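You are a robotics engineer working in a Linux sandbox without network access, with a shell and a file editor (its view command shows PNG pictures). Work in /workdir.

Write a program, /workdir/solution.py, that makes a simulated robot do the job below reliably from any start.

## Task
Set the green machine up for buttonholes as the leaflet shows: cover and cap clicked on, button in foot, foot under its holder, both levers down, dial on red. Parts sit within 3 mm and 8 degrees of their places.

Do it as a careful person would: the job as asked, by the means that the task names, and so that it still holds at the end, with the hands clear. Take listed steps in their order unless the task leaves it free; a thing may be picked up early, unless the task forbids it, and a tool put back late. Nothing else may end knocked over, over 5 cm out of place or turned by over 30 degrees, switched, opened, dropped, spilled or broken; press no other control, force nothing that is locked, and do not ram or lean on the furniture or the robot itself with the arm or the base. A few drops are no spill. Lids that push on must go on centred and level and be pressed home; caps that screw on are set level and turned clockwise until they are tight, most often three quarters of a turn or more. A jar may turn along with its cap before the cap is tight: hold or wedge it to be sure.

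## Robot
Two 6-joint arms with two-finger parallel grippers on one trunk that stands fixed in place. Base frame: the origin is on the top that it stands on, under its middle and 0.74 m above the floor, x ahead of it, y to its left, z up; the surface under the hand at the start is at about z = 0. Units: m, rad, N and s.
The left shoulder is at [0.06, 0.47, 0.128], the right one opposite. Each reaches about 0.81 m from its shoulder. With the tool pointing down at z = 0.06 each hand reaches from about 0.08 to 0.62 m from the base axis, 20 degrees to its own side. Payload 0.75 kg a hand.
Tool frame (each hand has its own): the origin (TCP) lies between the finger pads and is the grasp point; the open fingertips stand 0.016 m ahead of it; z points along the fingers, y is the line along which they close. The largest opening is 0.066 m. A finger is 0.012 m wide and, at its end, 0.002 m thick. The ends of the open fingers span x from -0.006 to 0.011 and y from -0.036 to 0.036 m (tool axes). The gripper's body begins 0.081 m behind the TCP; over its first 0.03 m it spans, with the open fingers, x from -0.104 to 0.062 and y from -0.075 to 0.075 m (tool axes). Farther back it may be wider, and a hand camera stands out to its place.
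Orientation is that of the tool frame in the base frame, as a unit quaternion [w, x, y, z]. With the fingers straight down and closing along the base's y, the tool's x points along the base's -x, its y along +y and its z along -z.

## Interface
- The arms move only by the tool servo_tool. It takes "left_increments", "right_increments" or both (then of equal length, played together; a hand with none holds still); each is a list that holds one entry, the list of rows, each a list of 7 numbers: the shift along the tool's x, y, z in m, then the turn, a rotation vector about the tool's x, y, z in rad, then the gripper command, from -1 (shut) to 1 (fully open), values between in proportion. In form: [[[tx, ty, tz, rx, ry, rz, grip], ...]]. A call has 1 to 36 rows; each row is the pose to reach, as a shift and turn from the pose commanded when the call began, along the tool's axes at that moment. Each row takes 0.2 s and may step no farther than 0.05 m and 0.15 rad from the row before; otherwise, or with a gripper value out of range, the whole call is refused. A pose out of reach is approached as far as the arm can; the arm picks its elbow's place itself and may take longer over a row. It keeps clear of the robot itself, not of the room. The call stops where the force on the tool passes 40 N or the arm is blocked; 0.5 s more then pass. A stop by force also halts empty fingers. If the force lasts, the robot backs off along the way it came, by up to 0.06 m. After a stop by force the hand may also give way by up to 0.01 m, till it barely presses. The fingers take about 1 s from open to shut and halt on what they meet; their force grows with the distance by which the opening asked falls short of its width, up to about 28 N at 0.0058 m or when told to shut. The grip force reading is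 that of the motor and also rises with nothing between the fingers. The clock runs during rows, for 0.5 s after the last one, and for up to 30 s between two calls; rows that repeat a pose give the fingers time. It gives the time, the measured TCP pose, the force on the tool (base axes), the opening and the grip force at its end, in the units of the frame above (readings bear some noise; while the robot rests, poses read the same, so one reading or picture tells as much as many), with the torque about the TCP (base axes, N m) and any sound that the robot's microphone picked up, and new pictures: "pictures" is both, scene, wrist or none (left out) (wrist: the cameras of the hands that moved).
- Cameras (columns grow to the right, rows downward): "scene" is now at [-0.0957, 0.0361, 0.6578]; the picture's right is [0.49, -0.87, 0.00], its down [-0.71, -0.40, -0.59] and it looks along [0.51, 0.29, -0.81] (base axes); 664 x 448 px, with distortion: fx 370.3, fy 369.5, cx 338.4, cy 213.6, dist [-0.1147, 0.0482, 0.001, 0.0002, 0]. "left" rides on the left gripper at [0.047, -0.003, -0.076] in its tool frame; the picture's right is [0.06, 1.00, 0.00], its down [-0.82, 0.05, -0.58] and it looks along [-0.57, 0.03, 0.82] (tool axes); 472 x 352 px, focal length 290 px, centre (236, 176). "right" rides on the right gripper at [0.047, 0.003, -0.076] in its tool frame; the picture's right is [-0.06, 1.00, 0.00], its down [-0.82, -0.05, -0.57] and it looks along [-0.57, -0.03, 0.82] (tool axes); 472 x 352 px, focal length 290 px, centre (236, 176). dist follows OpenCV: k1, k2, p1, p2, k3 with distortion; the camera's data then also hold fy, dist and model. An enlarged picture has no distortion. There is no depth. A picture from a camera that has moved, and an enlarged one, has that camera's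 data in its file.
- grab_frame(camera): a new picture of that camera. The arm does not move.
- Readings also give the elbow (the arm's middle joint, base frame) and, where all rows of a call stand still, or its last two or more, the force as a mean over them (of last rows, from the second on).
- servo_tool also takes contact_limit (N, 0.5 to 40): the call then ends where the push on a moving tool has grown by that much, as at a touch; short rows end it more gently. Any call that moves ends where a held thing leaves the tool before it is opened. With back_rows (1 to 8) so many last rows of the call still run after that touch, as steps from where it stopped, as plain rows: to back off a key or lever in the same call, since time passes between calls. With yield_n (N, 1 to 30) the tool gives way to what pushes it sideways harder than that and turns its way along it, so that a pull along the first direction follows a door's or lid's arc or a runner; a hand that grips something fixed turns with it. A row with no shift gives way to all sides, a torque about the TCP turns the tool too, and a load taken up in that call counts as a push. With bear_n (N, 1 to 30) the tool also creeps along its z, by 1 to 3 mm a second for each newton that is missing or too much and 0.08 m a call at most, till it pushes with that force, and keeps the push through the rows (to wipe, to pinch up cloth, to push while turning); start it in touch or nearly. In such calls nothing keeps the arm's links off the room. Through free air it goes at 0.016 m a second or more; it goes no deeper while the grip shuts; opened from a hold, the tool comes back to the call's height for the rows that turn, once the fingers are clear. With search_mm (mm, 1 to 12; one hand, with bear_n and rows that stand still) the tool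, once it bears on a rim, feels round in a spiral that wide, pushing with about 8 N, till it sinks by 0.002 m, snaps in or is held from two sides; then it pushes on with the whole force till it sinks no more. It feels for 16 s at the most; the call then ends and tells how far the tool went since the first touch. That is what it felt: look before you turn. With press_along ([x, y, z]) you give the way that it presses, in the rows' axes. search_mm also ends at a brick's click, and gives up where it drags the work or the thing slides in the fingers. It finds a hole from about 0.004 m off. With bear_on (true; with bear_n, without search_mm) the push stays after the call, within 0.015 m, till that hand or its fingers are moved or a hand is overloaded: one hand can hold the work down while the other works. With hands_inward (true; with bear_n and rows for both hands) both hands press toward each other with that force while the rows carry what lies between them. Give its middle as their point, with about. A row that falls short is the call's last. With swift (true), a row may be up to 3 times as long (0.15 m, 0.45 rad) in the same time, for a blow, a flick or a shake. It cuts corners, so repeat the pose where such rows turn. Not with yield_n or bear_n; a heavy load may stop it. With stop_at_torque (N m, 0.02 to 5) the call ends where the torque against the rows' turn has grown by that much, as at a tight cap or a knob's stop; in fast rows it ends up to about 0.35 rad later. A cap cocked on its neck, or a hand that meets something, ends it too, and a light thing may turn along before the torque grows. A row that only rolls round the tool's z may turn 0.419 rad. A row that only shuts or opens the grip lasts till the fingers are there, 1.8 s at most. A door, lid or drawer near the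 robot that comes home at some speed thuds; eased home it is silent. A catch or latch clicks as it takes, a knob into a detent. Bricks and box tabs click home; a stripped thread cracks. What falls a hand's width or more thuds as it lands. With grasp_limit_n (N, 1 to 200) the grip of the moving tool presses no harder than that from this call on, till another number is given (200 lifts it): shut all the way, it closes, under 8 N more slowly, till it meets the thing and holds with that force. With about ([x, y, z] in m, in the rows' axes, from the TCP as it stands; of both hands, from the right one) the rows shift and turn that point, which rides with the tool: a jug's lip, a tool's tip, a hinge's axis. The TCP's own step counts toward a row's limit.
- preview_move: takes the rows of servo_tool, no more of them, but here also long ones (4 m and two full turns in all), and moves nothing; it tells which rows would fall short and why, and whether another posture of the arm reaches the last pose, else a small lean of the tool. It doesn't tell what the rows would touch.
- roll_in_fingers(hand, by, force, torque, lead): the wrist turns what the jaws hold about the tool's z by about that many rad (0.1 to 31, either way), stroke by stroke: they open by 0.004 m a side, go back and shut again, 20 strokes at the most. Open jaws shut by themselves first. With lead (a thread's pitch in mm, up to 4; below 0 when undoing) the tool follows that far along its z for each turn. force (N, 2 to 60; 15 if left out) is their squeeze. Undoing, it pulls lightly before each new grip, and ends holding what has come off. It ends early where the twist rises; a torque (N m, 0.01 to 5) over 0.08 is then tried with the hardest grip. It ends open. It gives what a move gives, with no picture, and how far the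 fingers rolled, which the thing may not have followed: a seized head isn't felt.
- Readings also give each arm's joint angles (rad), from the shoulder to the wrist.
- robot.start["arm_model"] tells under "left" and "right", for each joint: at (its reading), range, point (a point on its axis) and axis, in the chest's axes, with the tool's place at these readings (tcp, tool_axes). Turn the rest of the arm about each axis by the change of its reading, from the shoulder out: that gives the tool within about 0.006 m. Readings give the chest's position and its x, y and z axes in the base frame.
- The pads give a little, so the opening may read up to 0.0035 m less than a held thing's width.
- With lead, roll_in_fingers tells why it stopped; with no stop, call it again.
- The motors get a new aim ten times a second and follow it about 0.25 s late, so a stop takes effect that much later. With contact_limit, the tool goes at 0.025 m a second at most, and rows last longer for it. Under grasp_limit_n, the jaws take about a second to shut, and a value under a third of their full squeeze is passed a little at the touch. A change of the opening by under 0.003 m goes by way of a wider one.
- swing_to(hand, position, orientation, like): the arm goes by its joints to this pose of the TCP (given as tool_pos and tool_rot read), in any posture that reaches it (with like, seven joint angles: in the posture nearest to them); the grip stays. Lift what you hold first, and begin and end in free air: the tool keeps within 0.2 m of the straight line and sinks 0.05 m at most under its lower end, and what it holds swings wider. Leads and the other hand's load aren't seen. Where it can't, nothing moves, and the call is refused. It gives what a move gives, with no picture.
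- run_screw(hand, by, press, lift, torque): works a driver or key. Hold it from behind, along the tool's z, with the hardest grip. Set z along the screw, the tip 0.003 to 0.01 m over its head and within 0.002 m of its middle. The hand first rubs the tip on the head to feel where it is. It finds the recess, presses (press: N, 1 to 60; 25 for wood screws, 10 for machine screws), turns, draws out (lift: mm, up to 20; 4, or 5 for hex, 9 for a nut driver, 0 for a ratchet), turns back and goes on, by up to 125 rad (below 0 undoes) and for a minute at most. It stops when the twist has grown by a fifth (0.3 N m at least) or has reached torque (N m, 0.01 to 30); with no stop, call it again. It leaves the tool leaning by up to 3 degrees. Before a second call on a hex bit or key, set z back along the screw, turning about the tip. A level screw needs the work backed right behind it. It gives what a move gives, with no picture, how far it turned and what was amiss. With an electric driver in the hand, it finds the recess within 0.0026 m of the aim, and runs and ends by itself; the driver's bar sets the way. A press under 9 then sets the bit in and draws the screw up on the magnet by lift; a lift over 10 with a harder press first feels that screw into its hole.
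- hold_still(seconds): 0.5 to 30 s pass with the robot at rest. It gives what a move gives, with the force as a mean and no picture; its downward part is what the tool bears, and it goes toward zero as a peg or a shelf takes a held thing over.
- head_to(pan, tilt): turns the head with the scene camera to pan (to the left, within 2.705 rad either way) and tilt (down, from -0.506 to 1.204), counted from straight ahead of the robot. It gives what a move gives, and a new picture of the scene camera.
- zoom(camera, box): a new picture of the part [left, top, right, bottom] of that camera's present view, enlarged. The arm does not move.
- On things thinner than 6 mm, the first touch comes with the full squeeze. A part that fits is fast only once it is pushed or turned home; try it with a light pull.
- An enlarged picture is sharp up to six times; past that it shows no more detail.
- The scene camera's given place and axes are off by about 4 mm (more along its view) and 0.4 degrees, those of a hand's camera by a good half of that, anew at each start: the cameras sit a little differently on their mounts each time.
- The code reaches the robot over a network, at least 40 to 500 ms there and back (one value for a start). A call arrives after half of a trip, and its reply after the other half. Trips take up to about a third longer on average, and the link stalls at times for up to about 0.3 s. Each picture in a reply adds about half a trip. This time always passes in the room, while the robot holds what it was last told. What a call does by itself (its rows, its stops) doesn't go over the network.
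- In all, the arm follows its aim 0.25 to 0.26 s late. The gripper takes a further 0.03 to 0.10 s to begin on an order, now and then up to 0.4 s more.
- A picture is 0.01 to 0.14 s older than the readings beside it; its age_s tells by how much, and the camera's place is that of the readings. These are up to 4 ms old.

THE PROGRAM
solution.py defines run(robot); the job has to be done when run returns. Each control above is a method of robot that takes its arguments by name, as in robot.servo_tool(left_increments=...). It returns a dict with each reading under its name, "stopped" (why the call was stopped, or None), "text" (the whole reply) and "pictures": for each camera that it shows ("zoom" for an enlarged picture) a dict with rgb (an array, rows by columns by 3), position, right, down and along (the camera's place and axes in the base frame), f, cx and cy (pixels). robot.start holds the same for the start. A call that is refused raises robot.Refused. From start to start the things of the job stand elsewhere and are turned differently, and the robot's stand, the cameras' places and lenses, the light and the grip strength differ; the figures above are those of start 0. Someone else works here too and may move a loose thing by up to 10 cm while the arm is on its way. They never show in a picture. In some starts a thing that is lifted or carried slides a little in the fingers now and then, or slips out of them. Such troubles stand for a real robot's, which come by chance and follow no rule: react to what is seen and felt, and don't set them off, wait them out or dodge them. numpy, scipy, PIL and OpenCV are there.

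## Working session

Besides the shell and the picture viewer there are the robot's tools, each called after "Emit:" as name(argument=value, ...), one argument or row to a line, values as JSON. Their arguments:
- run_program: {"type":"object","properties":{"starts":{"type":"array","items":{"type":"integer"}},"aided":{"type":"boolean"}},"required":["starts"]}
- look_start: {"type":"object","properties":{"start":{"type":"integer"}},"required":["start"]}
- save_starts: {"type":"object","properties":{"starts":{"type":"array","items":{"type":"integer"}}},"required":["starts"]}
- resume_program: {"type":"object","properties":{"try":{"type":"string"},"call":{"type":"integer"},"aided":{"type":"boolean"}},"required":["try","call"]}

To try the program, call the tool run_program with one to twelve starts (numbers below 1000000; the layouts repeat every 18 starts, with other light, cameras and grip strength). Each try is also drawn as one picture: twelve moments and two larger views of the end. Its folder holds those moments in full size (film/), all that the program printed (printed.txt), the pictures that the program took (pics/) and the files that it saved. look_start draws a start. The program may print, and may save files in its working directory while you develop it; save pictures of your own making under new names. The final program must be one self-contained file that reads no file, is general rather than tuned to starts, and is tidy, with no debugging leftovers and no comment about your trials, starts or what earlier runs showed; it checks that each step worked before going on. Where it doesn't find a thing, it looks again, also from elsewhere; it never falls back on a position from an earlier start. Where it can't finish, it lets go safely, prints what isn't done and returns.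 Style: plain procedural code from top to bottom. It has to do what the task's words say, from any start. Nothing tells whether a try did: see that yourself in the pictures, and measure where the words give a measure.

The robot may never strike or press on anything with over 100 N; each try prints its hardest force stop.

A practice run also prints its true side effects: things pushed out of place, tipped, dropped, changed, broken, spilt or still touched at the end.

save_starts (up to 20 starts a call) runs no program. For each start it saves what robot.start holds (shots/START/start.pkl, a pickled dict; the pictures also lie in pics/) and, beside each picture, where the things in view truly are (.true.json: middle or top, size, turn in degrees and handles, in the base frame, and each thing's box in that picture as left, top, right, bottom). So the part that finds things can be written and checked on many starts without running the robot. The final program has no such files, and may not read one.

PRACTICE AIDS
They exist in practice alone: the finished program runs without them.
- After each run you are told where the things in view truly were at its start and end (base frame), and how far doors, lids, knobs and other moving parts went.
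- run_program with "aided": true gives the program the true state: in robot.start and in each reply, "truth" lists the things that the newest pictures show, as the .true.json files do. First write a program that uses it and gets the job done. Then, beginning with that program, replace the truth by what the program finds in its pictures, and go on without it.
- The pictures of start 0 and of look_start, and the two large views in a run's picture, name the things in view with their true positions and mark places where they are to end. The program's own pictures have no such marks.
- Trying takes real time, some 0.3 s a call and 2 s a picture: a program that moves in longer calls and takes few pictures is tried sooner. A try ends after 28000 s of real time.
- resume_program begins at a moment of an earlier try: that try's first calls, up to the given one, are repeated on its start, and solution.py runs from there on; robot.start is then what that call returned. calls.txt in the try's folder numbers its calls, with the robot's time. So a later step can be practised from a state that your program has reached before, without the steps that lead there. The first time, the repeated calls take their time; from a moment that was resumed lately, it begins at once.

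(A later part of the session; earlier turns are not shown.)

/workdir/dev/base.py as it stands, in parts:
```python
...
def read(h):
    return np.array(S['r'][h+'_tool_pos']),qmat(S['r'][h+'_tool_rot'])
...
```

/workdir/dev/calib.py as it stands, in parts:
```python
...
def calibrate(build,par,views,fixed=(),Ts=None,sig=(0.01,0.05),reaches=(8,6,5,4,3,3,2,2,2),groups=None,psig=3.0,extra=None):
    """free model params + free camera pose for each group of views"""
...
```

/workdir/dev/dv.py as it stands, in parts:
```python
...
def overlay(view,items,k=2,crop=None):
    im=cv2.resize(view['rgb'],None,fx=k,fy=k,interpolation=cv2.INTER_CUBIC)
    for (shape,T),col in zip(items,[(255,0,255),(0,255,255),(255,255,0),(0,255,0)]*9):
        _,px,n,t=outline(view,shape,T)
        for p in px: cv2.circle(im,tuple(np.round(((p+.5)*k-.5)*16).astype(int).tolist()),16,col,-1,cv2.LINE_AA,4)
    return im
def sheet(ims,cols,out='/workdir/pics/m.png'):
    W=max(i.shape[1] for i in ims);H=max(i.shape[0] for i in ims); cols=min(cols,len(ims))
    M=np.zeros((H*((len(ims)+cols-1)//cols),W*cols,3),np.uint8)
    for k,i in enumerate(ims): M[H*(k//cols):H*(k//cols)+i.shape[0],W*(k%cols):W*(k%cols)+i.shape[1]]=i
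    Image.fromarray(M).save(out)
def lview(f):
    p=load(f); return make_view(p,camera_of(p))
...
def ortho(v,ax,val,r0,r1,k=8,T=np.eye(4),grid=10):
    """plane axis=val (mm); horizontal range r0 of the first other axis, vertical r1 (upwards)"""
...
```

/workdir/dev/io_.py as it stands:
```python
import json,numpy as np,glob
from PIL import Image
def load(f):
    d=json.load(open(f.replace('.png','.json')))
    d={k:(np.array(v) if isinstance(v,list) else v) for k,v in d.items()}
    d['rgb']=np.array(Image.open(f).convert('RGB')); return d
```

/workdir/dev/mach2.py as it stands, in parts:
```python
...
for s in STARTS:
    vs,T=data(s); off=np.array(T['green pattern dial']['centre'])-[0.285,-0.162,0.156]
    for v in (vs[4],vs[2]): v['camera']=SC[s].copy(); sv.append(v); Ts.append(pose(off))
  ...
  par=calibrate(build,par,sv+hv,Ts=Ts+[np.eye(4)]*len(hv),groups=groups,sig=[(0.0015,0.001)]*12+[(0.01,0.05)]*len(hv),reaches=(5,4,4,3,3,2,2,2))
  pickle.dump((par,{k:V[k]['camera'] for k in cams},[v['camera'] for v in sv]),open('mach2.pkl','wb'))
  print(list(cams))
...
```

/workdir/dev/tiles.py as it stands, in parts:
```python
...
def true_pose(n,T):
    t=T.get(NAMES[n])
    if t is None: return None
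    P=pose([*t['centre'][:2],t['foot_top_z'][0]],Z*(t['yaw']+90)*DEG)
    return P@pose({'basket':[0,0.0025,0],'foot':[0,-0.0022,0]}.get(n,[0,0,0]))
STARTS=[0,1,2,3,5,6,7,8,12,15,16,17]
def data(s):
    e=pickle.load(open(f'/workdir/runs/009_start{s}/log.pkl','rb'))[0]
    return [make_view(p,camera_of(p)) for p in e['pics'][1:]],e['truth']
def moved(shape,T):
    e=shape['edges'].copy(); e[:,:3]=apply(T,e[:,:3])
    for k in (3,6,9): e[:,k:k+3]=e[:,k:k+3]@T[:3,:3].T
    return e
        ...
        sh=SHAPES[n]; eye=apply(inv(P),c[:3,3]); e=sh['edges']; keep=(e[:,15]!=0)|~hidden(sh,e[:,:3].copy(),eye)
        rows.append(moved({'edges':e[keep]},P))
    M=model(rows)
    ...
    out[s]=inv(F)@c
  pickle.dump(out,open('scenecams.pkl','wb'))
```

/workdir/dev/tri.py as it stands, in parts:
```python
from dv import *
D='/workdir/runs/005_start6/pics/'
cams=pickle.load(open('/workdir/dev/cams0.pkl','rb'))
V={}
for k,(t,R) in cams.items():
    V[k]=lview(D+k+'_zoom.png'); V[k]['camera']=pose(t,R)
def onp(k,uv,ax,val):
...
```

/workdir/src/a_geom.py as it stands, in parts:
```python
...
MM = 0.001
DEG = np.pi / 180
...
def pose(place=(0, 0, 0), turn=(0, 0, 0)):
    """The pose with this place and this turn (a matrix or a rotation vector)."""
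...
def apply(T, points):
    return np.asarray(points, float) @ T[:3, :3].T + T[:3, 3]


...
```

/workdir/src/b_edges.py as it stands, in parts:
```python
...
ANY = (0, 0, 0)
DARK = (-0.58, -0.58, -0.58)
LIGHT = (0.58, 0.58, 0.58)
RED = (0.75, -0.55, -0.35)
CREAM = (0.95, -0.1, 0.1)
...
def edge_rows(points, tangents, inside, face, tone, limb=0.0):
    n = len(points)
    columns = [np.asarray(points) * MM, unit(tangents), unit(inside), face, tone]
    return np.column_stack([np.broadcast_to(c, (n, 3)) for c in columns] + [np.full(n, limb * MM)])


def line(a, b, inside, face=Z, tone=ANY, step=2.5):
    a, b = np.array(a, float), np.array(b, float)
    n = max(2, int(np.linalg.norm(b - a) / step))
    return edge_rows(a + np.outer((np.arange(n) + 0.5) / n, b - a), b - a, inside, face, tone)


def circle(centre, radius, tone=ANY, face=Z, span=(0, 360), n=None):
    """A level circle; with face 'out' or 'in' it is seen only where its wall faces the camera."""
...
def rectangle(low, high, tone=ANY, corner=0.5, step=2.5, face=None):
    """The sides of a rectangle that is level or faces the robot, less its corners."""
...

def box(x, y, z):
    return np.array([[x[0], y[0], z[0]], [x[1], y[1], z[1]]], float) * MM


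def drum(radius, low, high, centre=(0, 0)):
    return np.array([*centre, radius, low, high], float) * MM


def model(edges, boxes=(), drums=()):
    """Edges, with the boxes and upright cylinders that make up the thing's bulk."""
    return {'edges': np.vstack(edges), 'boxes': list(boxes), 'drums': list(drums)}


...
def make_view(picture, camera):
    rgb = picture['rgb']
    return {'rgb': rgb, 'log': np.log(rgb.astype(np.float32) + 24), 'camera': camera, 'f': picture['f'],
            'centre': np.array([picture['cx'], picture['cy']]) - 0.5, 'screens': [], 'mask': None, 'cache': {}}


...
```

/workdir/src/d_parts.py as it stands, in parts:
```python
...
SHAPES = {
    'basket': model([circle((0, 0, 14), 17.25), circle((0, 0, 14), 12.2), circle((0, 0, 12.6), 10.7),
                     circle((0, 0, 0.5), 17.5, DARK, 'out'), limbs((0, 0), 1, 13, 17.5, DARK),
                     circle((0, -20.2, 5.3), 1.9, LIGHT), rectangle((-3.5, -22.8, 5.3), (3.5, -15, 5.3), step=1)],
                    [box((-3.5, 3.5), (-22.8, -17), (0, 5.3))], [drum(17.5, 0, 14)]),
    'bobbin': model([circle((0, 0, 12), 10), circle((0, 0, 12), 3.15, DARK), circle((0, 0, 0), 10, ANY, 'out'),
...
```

View /workdir/pics/m.png

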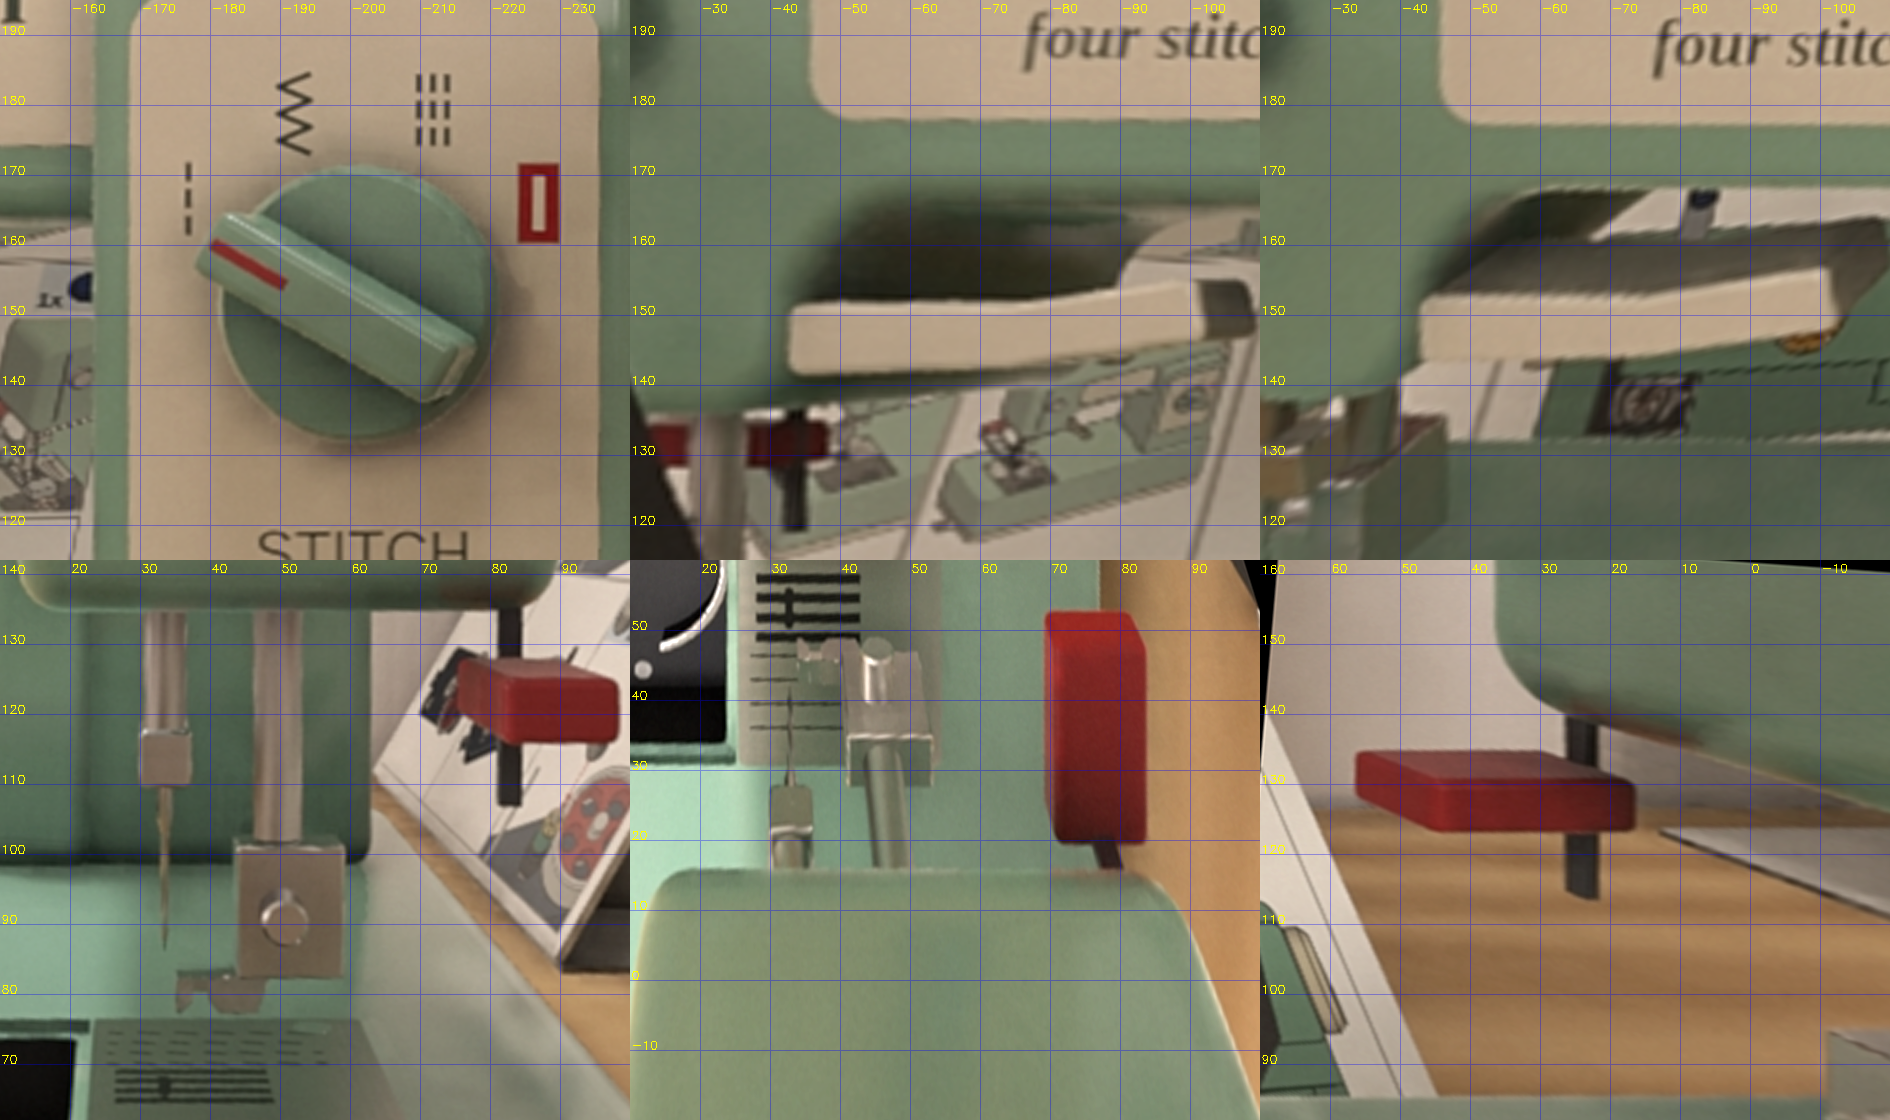

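```bash
cd /workdir/dev; cat > mach3.py <<'E'
from tiles import *
from tri import V
def bar(a,b,r,tone=ANY,step=8):
    a,b=np.array(a,float),np.array(b,float); n=max(2,int(np.linalg.norm(b-a)/step))
    return edge_rows(a+np.outer((np.arange(n)+.5)/n,b-a),b-a,X,ANY,tone,r)
def facing(c,r,tone=ANY,**k): return moved({'edges':circle((0,0,0),r,tone,**k)},pose(np.array(c)*MM,-Y*np.pi/2))
def build(p):
    g=type('o',(),p); zb=g.zb
    E=[rectangle((g.wx0,g.wy0,zb),(g.wx1,g.wy1,zb),ANY),
       rectangle((g.wx0+g.lw,g.wy0+g.lw,zb-g.ld),(g.wx1-g.lw,g.wy1-g.lw,zb-g.ld),DARK),
       circle((g.rx,g.ry,g.rz),g.ro,LIGHT,span=(-70,250)),circle((g.rx,g.ry,g.rz),g.ri,DARK,span=(-70,250)),
       circle((g.rx,g.dy,g.dz),g.dr,LIGHT),
       rectangle((g.px0,g.py0,zb),(g.px1,g.py1,zb),ANY),
       circle((g.sx,g.sy0,zb),g.sr,ANY),circle((g.sx,g.sy1,zb),g.sr,ANY)]
    for y in (g.b0,g.b1,g.b2,g.b3): E.append(rectangle((g.bx0,y-g.bw,zb),(g.bx1,y+g.bw,zb),DARK))
    E+=[rectangle((g.fx,g.ly0,g.lz0),(g.fx,g.ly1,g.lz1),CREAM,5,4),rectangle((g.cx,g.dy0,g.dz0),(g.cx,g.dy1,g.dz1),CREAM,6,4),
        rectangle((g.cx,g.my0,g.mz0),(g.cx,g.my1,g.mz1),RED),rectangle((g.fx,g.ty0,g.tz0),(g.fx,g.ty1,g.tz1),DARK,0.2,4),
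        circle((g.ox,g.oy,g.zt+g.od),g.orr,CREAM),circle((g.hx,g.hy,g.zt),g.hr,ANY),circle((g.hx,g.hy,g.zt),g.hi,DARK),
        circle((g.ox,g.oy,g.zs),g.srr,ANY,span=(-120,120)),facing((g.kx,g.ky,g.kz),g.kr,ANY)]
    E.append(facing((g.qx,-162,156),g.qr,ANY,span=(-10,130))); E.append(facing((g.qx,-162,156),g.qr,ANY,span=(170,310)))
    D=pose([0,-.162,.156],-X*60*DEG)
    E+=[moved({'edges':rectangle((g.ux,-g.uw,g.u0),(g.ux,g.uw,g.u1),RED,.2,1)},D),moved({'edges':rectangle((g.ux,-g.vw,g.v0),(g.ux,g.vw,g.v1),ANY,1,2)},D)]
    E+=[line((g.lx,g.la,g.lt),(g.lx,g.lb,g.lt),-Z,-X,CREAM),line((g.lx,g.la,g.lu),(g.lx,g.lb,g.lu),Z,-X,CREAM),line((g.lx,g.lb,g.lt),(g.lx,g.le+2,g.lt+g.ls),-Z,-X,CREAM),line((g.lx,g.lb,g.lu),(g.lx,g.le,g.lu+g.ls),Z,-X,CREAM),line((g.lx,g.le,g.lu+g.ls+1),(g.lx,g.le+1,g.lt+g.ls-1),Y,-X,CREAM,1)]
    E+=[rectangle((g.ax0,g.ay0,g.az1),(g.ax1,g.ay1,g.az1),ANY,1.5),line((g.ax0,g.ay0+2,g.az0),(g.ax0,g.ay1-2,g.az0),Z,-X,RED),line((g.ax0+2,g.ay1,g.az0),(g.ax1-2,g.ay1,g.az0),Z,Y,RED)]
    B=[box((272,g.wx0-.3),(-205,94),(0,70)),box((g.wx1+.3,396),(-205,94),(0,70)),box((272,396),(g.wy1+.3,94),(0,70)),box((272,396),(-205,g.wy0-.3),(0,70)),
       box((320,383),(-205,54),(176,234)),box((320,383),(-6,54),(146,234)),box((296,383),(-205,-118),(70,215)),box((338,362),(22,46),(80,146))]
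    return model(E,B)
par,cams,sc=pickle.load(open('mach2.pkl','rb'))
par.update(ly0=-115,od=0.3,kx=312,ky=19.5,kz=190,kr=10,qx=291,qr=19.5,ux=280,uw=1,u0=10,u1=22,vw=4.5,v0=-18,v1=22,lx=323,la=-13,lb=-42,le=-70,lt=152,lu=143,ls=4,ax0=377,ax1=391,ay0=48,ay1=77,az0=123.5,az1=131)
c=np.array([-95,31,658.]); s=0.99
for ks,i in (('wx0 wx1 rx px0 px1 sx bx0 bx1 fx cx ox hx kx qx ux lx ax0 ax1',0),('wy0 wy1 ry dy py0 py1 sy0 sy1 b0 b1 b2 b3 ly0 ly1 dy0 dy1 my0 my1 ty0 ty1 oy hy ky la lb le ay0 ay1',1),('zb rz dz lz0 lz1 dz0 dz1 mz0 mz1 tz0 tz1 zt zs kz lt lu az0 az1',2)):
    for k in ks.split(): par[k]=c[i]+s*(par[k]-c[i])
for k in 'ro ri orr hr hi'.split(): par[k]*=s
SC=pickle.load(open('scenecams.pkl','rb'))
sv=[];Ts=[]
for st in STARTS:
    vs,T=data(st); off=np.array(T['green pattern dial']['centre'])-[0.285,-0.162,0.156]
    for v in (vs[4],vs[2]): v['camera']=SC[st].copy(); sv.append(v); Ts.append(pose(off))
D2='/workdir/runs/005_start6/pics/'
for k in('006','009','011'): V[k]=lview(D2+k+'_zoom.png')
hv=[]
for k in cams: C=cams[k].copy(); C[:3,3]=(c+s*(C[:3,3]*1000-c))/1000; V[k]['camera']=C; hv.append(V[k])
groups=[i//2 for i in range(len(sv))]+[12+i for i in range(len(hv))]
par=calibrate(build,par,sv+hv,Ts=Ts+[np.eye(4)]*len(hv),groups=groups,sig=[(0.0015,0.001)]*12+[(0.01,0.05)]*len(hv),reaches=(9,8,7,6,5,4,4,3,3,2,2,2,2),fixed=('la','lb','od'))
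pickle.dump((par,{k:V[k]['camera'] for k in cams}),open('mach3.pkl','wb'))
sheet([cv2.resize(overlay(v,[(build(par),np.eye(4))],1.4),(660,480)) for v in [sv[0]]+[V[k] for k in ('006','009','011','026','028','031','034','021')]],3)
E
python3 mach3.py
```

```text
median resid 0.17
zb=71.51(±0.3), wx0=282.95(±0.5), wx1=322.32(±0.5), wy0=1.43, wy1=62.75, lw=0.01, ld=0.03, rx=303.23(±0.5), ry=32.11, rz=60.63(±0.3), ro=19.97, ri=17.77, dy=5.13, dz=56.48(±0.4), dr=1.87, px0=322.31(±0.5), px1=369.69(±0.5), py0=-1.06, py1=65.22, sx=361.58(±0.5), sy0=3.97, sy1=58.11, sr=3.01, b0=38.20, b1=34.17, b2=29.96, b3=25.93, bw=1.02, bx0=330.58(±0.5), bx1=353.61(±0.6), fx=316.78(±0.5), ly0=-114.10, ly1=-14.05, lz0=181.85, lz1=222.47, cx=292.49(±0.4), dy0=-198.04, dy1=-126.07, dz0=104.08, dz1=204.71, my0=-192.10, my1=-185.87, mz0=165.11(±0.3), mz1=177.38, ty0=33.09, ty1=34.99, tz0=150.00(±0.3), tz1=226.44, ox=349.05(±0.5), oy=-64.03, zt=236.41, orr=24.86, hx=350.87(±0.5), hy=-157.94, hr=7.77, hi=4.01, zs=246.65, srr=4.99, kx=311.25(±0.5), ky=19.98, kz=196.12(±0.3), kr=10.06, qx=287.08(±0.4), qr=19.54, ux=273.11(±0.4), uw=1.24, u0=6.03, u1=18.28, vw=3.68, v0=-18.20, v1=18.00(±0.4), lx=319.46(±0.5), le=-67.50, lt=156.69, lu=147.35, ls=4.13, ax0=373.92(±0.6), ax1=388.04(±0.6), ay0=48.01(±0.6), ay1=73.53, az0=129.71(±0.4), az1=135.10(±0.4)
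```

View /workdir/pics/m.png

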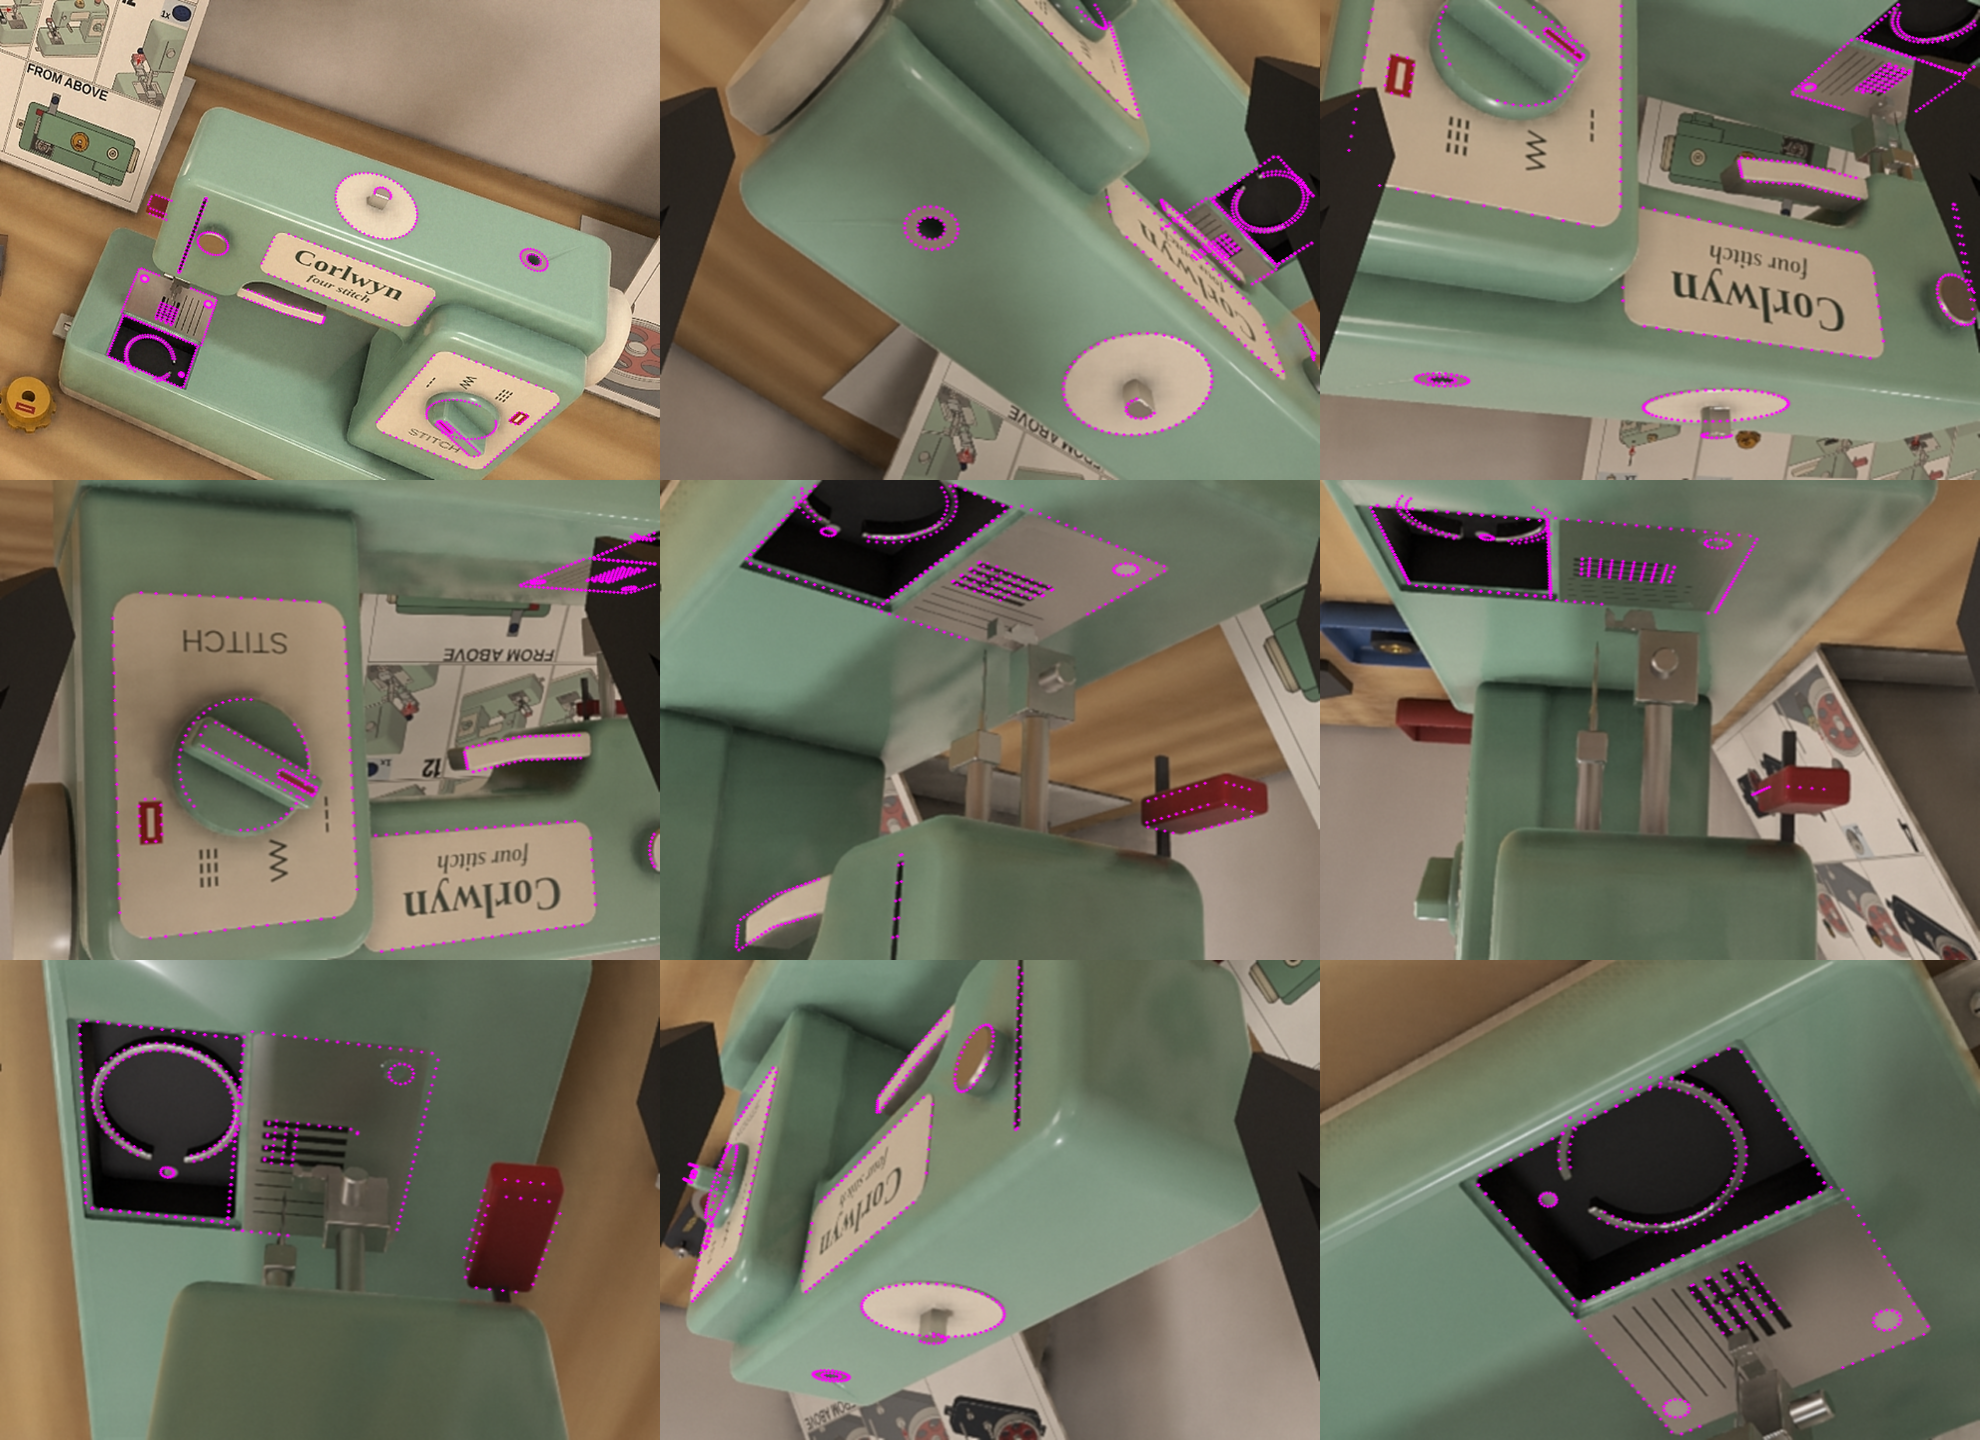

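```bash
cd /workdir/dev; python3 - <<'E'
s=open('mach3.py').read()
s=s.replace("par=calibrate(","""p0=dict(par); par,cams3=pickle.load(open('mach3.pkl','rb'))
for k in cams3: V[k]['camera']=cams3[k]
for k in 'wx0 wx1 px0 bx0 bx1'.split(): par[k]=p0[k]-0.6
for k in 'wy0 wy1 lw ld'.split(): par[k]=p0[k]
par.update(zb=72,ax0=375,ax1=389,ay0=48,ay1=77,az0=127,az1=135,vw=4.5,v0=-19,v1=19)
par=calibrate(""").replace("reaches=(9,8,7,6,5,4,4,3,3,2,2,2,2)","reaches=(3,3,2,2,2,2,2)").replace("open('mach3.pkl','wb')","open('mach4.pkl','wb')")
open('mach4.py','w').write(s)
E
python3 mach4.py; python3 - <<'E'
from dv import *
from tri import V
D2='/workdir/runs/005_start6/pics/'
for k in('006','009','011'): V[k]=lview(D2+k+'_zoom.png')
par,cams=pickle.load(open('mach4.pkl','rb'))
for k in cams: V[k]['camera']=cams[k]
T=pose([par['rx']/1000,par['ry']/1000,0])
L=[v for v in [lview('../runs/009_start0/pics/002_zoom.png')]]
sheet([ortho(V['028'],1,2.5,(20,90),(66,136),9,T),ortho(V['023'],0,38,(35,-35),(66,136),9,T),ortho(V['026'],1,2.5,(20,90),(66,136),9,T),ortho(V['002'],0,-32,(100,-260),(0,240),1.75,T,20),ortho(V['002'],2,236,(-70,170),(-280,80),1.75,T,20),ortho(V['034'],2,236,(-70,170),(-280,80),1.75,T,20)],3)
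E
```

```text
median resid 0.18
zb=72.38(±0.3), wx0=282.24(±0.5), wx1=325.60(±0.5), wy0=-0.71, wy1=64.88, lw=2.00, ld=2.73, rx=303.80(±0.5), ry=32.14, rz=59.84(±0.3), ro=19.99, ri=17.80, dy=5.10, dz=55.70(±0.3), dr=1.89, px0=325.50(±0.5), px1=368.99(±0.5), py0=-1.01, py1=65.17, sx=360.91(±0.5), sy0=4.01, sy1=58.07, sr=3.03, b0=38.20, b1=34.17, b2=29.97, b3=25.94, bw=1.01, bx0=329.94(±0.5), bx1=351.78(±0.5), fx=316.52(±0.5), ly0=-114.01, ly1=-14.01, lz0=182.17, lz1=222.72, cx=292.48(±0.4), dy0=-198.03, dy1=-126.06, dz0=104.13, dz1=204.74, my0=-192.08, my1=-185.87, mz0=165.14(±0.3), mz1=177.42, ty0=33.09, ty1=34.99, tz0=150.31(±0.3), tz1=226.72, ox=348.99(±0.5), oy=-64.01, zt=236.48, orr=24.86, hx=350.83(±0.5), hy=-157.92, hr=7.77, hi=4.02, zs=246.71, srr=4.99, kx=311.02(±0.5), ky=20.01, kz=196.38, kr=10.05, qx=287.10(±0.4), qr=19.54, ux=273.12(±0.4), uw=1.23, u0=5.96, u1=18.17, vw=3.69, v0=-18.24, v1=17.95(±0.4), lx=319.45(±0.5), le=-67.50, lt=156.73, lu=147.38, ls=4.14, ax0=374.92(±0.5), ax1=389.07(±0.5), ay0=45.86(±0.5), ay1=77.25(±0.3), az0=128.61(±0.3), az1=134.06(±0.3)
```

View /workdir/pics/m.png

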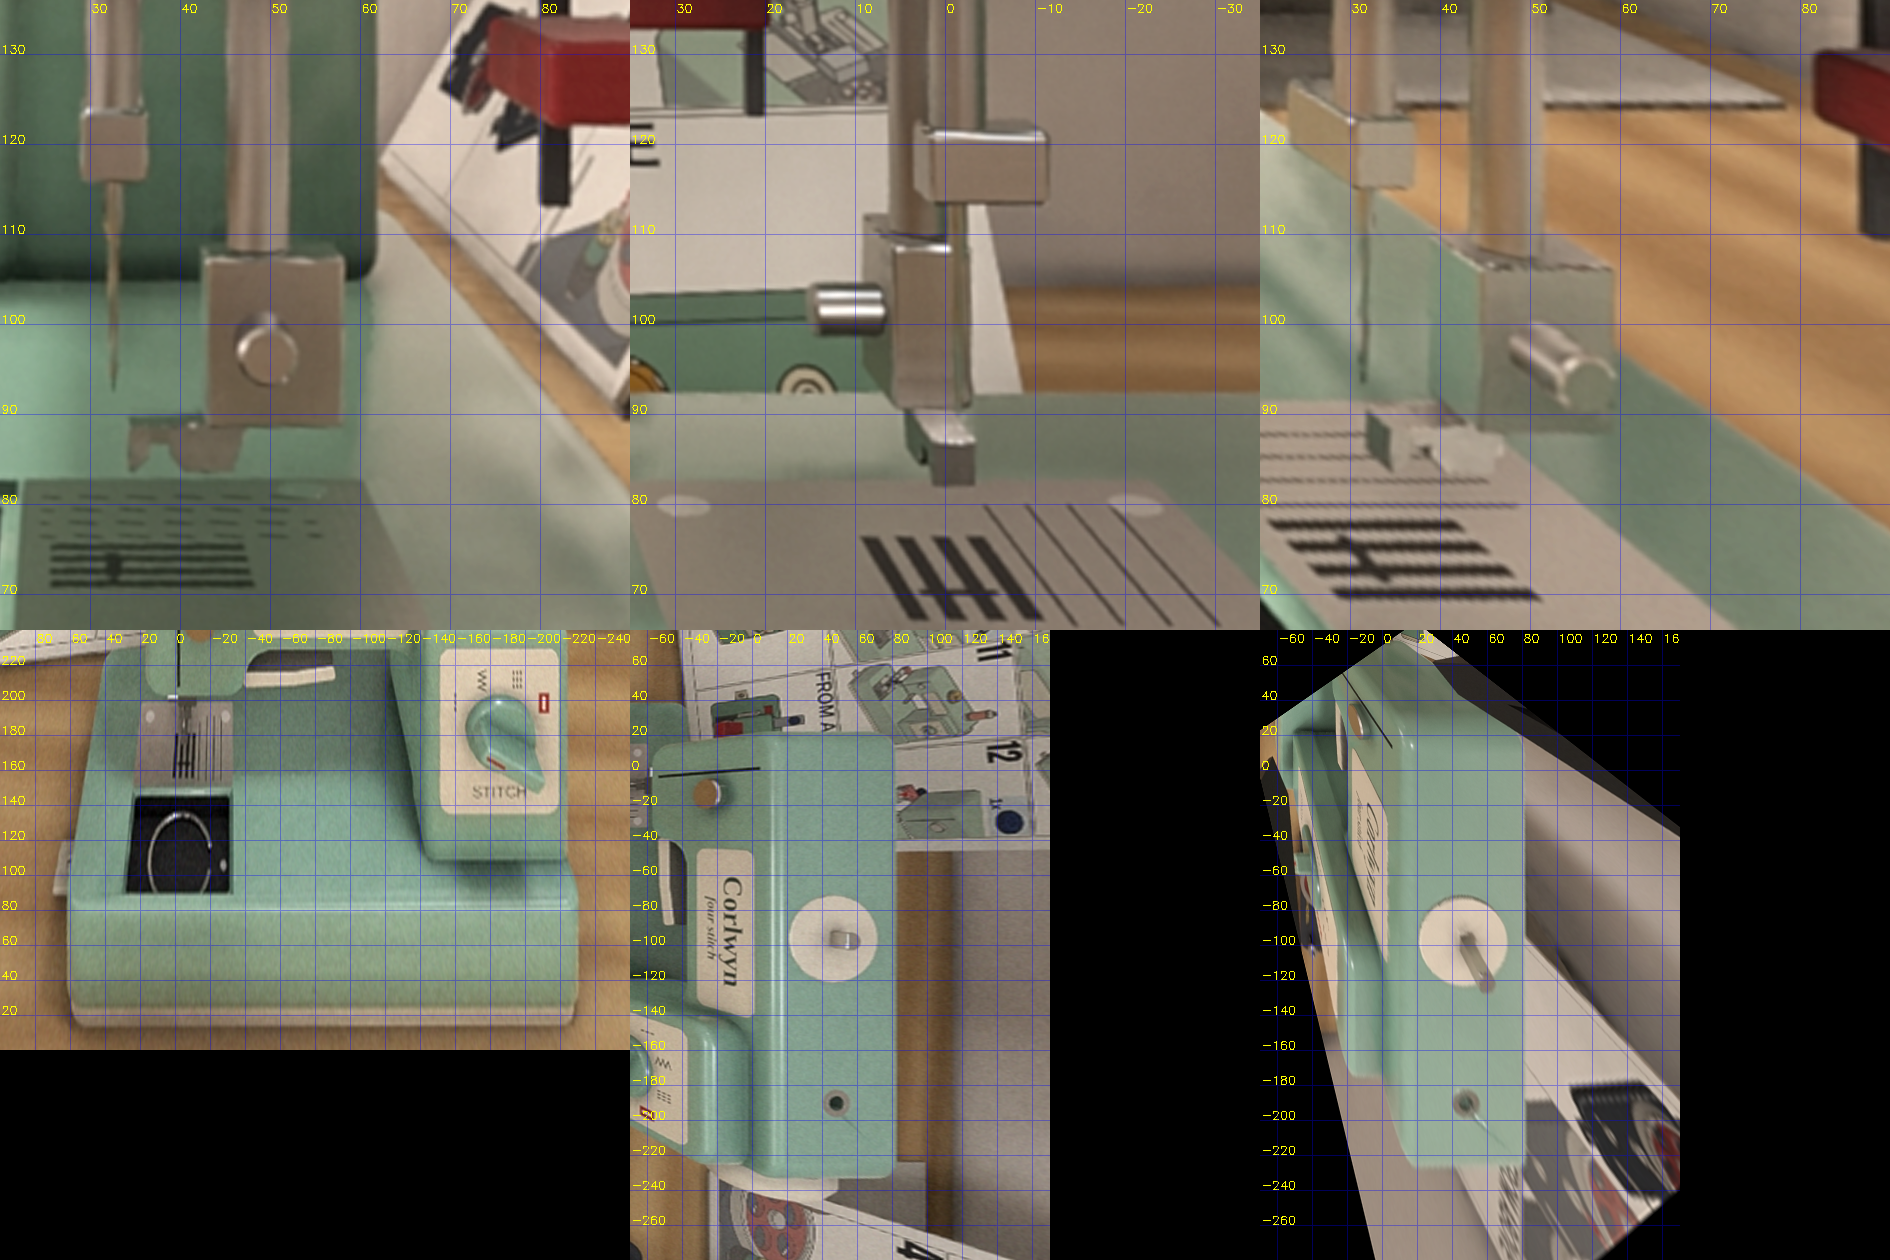

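```bash
cd /workdir
python3 - <<'E'
s=open('src/b_edges.py').read()
s=s.replace('''def box(x, y, z):''','''def moved(edges, T):
    edges = edges.copy()
    edges[:, 0:3] = apply(T, edges[:, 0:3])
    for k in (3, 6, 9):
        edges[:, k:k + 3] = edges[:, k:k + 3] @ T[:3, :3].T
    return edges


def disc(centre, radius, tone=ANY, span=(0, 360)):
    """A circle that faces the robot; its angles count from the top."""
    return moved(circle((0, 0, 0), radius, tone, span=span), pose(np.array(centre) * MM, -Y * np.pi / 2))


def box(x, y, z):''')
s=s.replace('''    rgb = picture['rgb']
    return {'rgb': rgb, 'log': np.log(rgb.astype(np.float32) + 24), 'camera': camera, 'f': picture['f'],
            'centre': np.array([picture['cx'], picture['cy']]) - 0.5, 'screens': [], 'mask': None, 'cache': {}}
''','''    rgb, f, centre = picture['rgb'], picture['f'], np.array([picture['cx'], picture['cy']]) - 0.5
    if picture.get('dist') is not None:
        lens, plain = (np.array([[f, 0, centre[0]], [0, fy, centre[1]], [0, 0, 1]]) for fy in (picture['fy'], f))
        rgb = cv2.undistort(rgb, lens, np.array(picture['dist'], float), None, plain)
    return {'rgb': rgb, 'log': np.log(rgb.astype(np.float32) + 24), 'camera': camera, 'f': f, 'centre': centre,
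            'screens': [], 'mask': None, 'cache': {}}
''')
open('src/b_edges.py','w').write(s)
E
cat > src/e_machine.py <<'E'


# ---------------------------------------------------------------- the machine
# Its origin is on the table under the middle of the well.

BED, FLOOR, TOP = 72.4, 55.5, 236.5
DIAL_AXIS, LIFTER_AXIS = np.array([-30.7, -194.1, 156]) * MM, np.array([22, -45, 151]) * MM
DIAL_TURN, LIFTER_TURN, TRIP_TRAVEL = 120 * DEG, 55 * DEG, 36 * MM

SHAPES['machine'] = model(
    [rectangle((-21.7, -32.8, BED), (21.7, 32.8, BED)), rectangle((-19.7, -30.8, BED - 2.7), (19.7, 30.8, BED - 2.7), DARK),
     circle((0, 0, 59.85), 20, LIGHT, span=(-70, 250)), circle((0, 0, 59.85), 17.8, DARK, span=(-70, 250)),
     circle((0, -27, 55.7), 1.9, LIGHT), rectangle((21.7, -33.1, BED), (65.2, 33.1, BED)),
     circle((57.1, -28.1, BED), 3), circle((57.1, 26, BED), 3),
     rectangle((12.7, -146.1, 182.2), (12.7, -46.1, 222.7), CREAM, 5, 4), rectangle((12.7, 1, 150.3), (12.7, 2.9, 226.7), DARK, 0.2, 4),
     rectangle((-11.3, -230.1, 104.1), (-11.3, -158.2, 204.7), CREAM, 6, 4), disc((7.2, -12.1, 196.4), 10),
     rectangle((-11.3, -224.2, 165.1), (-11.3, -218, 177.4), RED),
     circle((45.2, -96.1, TOP + 0.3), 24.86, CREAM), circle((45.2, -96.1, TOP + 10.2), 5, span=(-120, 120)),
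     circle((47, -190, TOP), 7.8), circle((47, -190, TOP), 4, DARK)]
    + [rectangle((26.1, y - 1, BED), (48, y + 1, BED), DARK) for y in (6.1, 2.05, -2.1, -6.15)],
    [box((-29, -21.7), (-243, 62), (0, BED)), box((21.7, 98), (-243, 62), (0, BED)),
     box((-29, 98), (32.8, 62), (0, BED)), box((-29, 98), (-243, -32.8), (0, BED)), box((-29, 98), (-40, 40), (0, FLOOR)),
     box((12.7, 82), (-236, 21), (172, TOP)), box((12.7, 82), (-45, 21), (142, TOP)), box((7.2, 13), (-21, -3), (187, 206)),
     box((-11.3, 82), (-236, -152), (BED, 220)), box((12, 82), (-262, -236), (150, 226)),
     box((29, 37), (-11, 4), (114, 142)), box((34, 45), (-2.5, 2.5), (83.5, 90)), box((43, 58), (-4, 15), (88, 108)),
     box((-9, 9), (62, 80), (0, 6))],
    [drum(5, TOP, TOP + 10.2, (45.2, -96.1)), drum(0.8, 92, 114, (32.5, 0)), drum(3.5, 108, 142, (48.5, 2))])

SHAPES['dial'] = model([rectangle((0, -1.25, 6), (0, 1.25, 18.2), RED, 0.2, 1), rectangle((0, -3.7, -18.2), (0, 3.7, 18.2), ANY, 1, 3)],
                       [box((0, 14), (-5, 5), (-20, 20)), box((14, 19), (-19, 19), (-19, 19))])
SHAPES['lifter'] = model([line((-6.35, a, za), (-6.35, b, zb), inside, -X, CREAM) for a, za, b, zb, inside in (
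    (-3, 5.7, -29, 5.7, -Z), (-3, -3.6, -29, -3.6, Z), (-29, 5.7, -52.5, 9.8, -Z), (-29, -3.6, -54.5, 0.5, Z), (-54.5, 1.5, -53.5, 9, Y))],
    [box((-6.5, 7), (-30, 0), (-3.6, 5.7)), box((-6.5, 7), (-54.5, -30), (-2, 8.5))])
SHAPES['trip'] = model([rectangle((71.1, 14, 134.5), (85.3, 45.2, 134.5), ANY, 1.5), line((71.1, 16, 126.5), (71.1, 43, 126.5), Z, -X, RED),
                        line((73, 45.2, 126.5), (83, 45.2, 126.5), Z, Y, RED)],
                       [box((71, 85.3), (14, 45.2), (126.5, 134.5)), box((78, 83), (11, 16), (114, 127))])


def control_pose(name, share):
    """A control's pose on the machine, that share of the way from its start to its end."""
    return {'dial': pose(DIAL_AXIS, X * DIAL_TURN * (share - 0.5)), 'lifter': pose(LIFTER_AXIS, X * LIFTER_TURN * share),
            'trip': pose(-Z * TRIP_TRAVEL * share)}[name]
E
cd dev; sed -i '/^def moved(shape,T):/,/^    return e$/d' tiles.py; sed -i "s/moved({'edges':e\[keep\]},P)/moved(e[keep],P)/" tiles.py; python3 - <<'E'
from tiles import *
ims=[]
SC=pickle.load(open('scenecams.pkl','rb'))
for s in (0,6,16):
    e=pickle.load(open(f'/workdir/runs/009_start{s}/log.pkl','rb'))[0]; p=e['pics'][0]
    print({k:v for k,v in p.items() if k!='rgb'})
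    v=make_view(p,SC[s]); T=true_pose('leaflet',e['truth'])
    ims.append(ortho(v,1,-210,(-130,130),(-10,290),2.2,T,20)); ims.append(ortho(v,1,210,(-130,130),(-10,290),2.2,T,20))
sheet(ims[0::2]+ims[1::2],3)
E
```

```text
{'position': array([-0.096,  0.031,  0.655]), 'right': array([ 0.437, -0.899,  0.   ]), 'down': array([-0.746, -0.362, -0.559]), 'along': array([ 0.503,  0.244, -0.829]), 'f': 370.3, 'cx': 338.4, 'cy': 213.6, 'fy': 369.5, 'dist': array([-0.115,  0.048,  0.001,  0.   ,  0.   ]), 'model': 'radial', 'age_s': 0.075}
{'position': array([-0.096,  0.031,  0.655]), 'right': array([ 0.436, -0.9  ,  0.   ]), 'down': array([-0.747, -0.362, -0.558]), 'along': array([ 0.502,  0.243, -0.83 ]), 'f': 332.7, 'cx': 338.4, 'cy': 213.6, 'fy': 332.0, 'dist': array([-0.115,  0.048,  0.001,  0.   ,  0.   ]), 'model': 'radial', 'age_s': 0.102}
{'position': array([-0.095,  0.031,  0.654]), 'right': array([ 0.433, -0.901,  0.   ]), 'down': array([-0.748, -0.359, -0.558]), 'along': array([ 0.503,  0.242, -0.83 ]), 'f': 291.7, 'cx': 338.4, 'cy': 213.6, 'fy': 291.1, 'dist': array([-0.115,  0.048,  0.001,  0.   ,  0.   ]), 'model': 'radial', 'age_s': 0.031}
```

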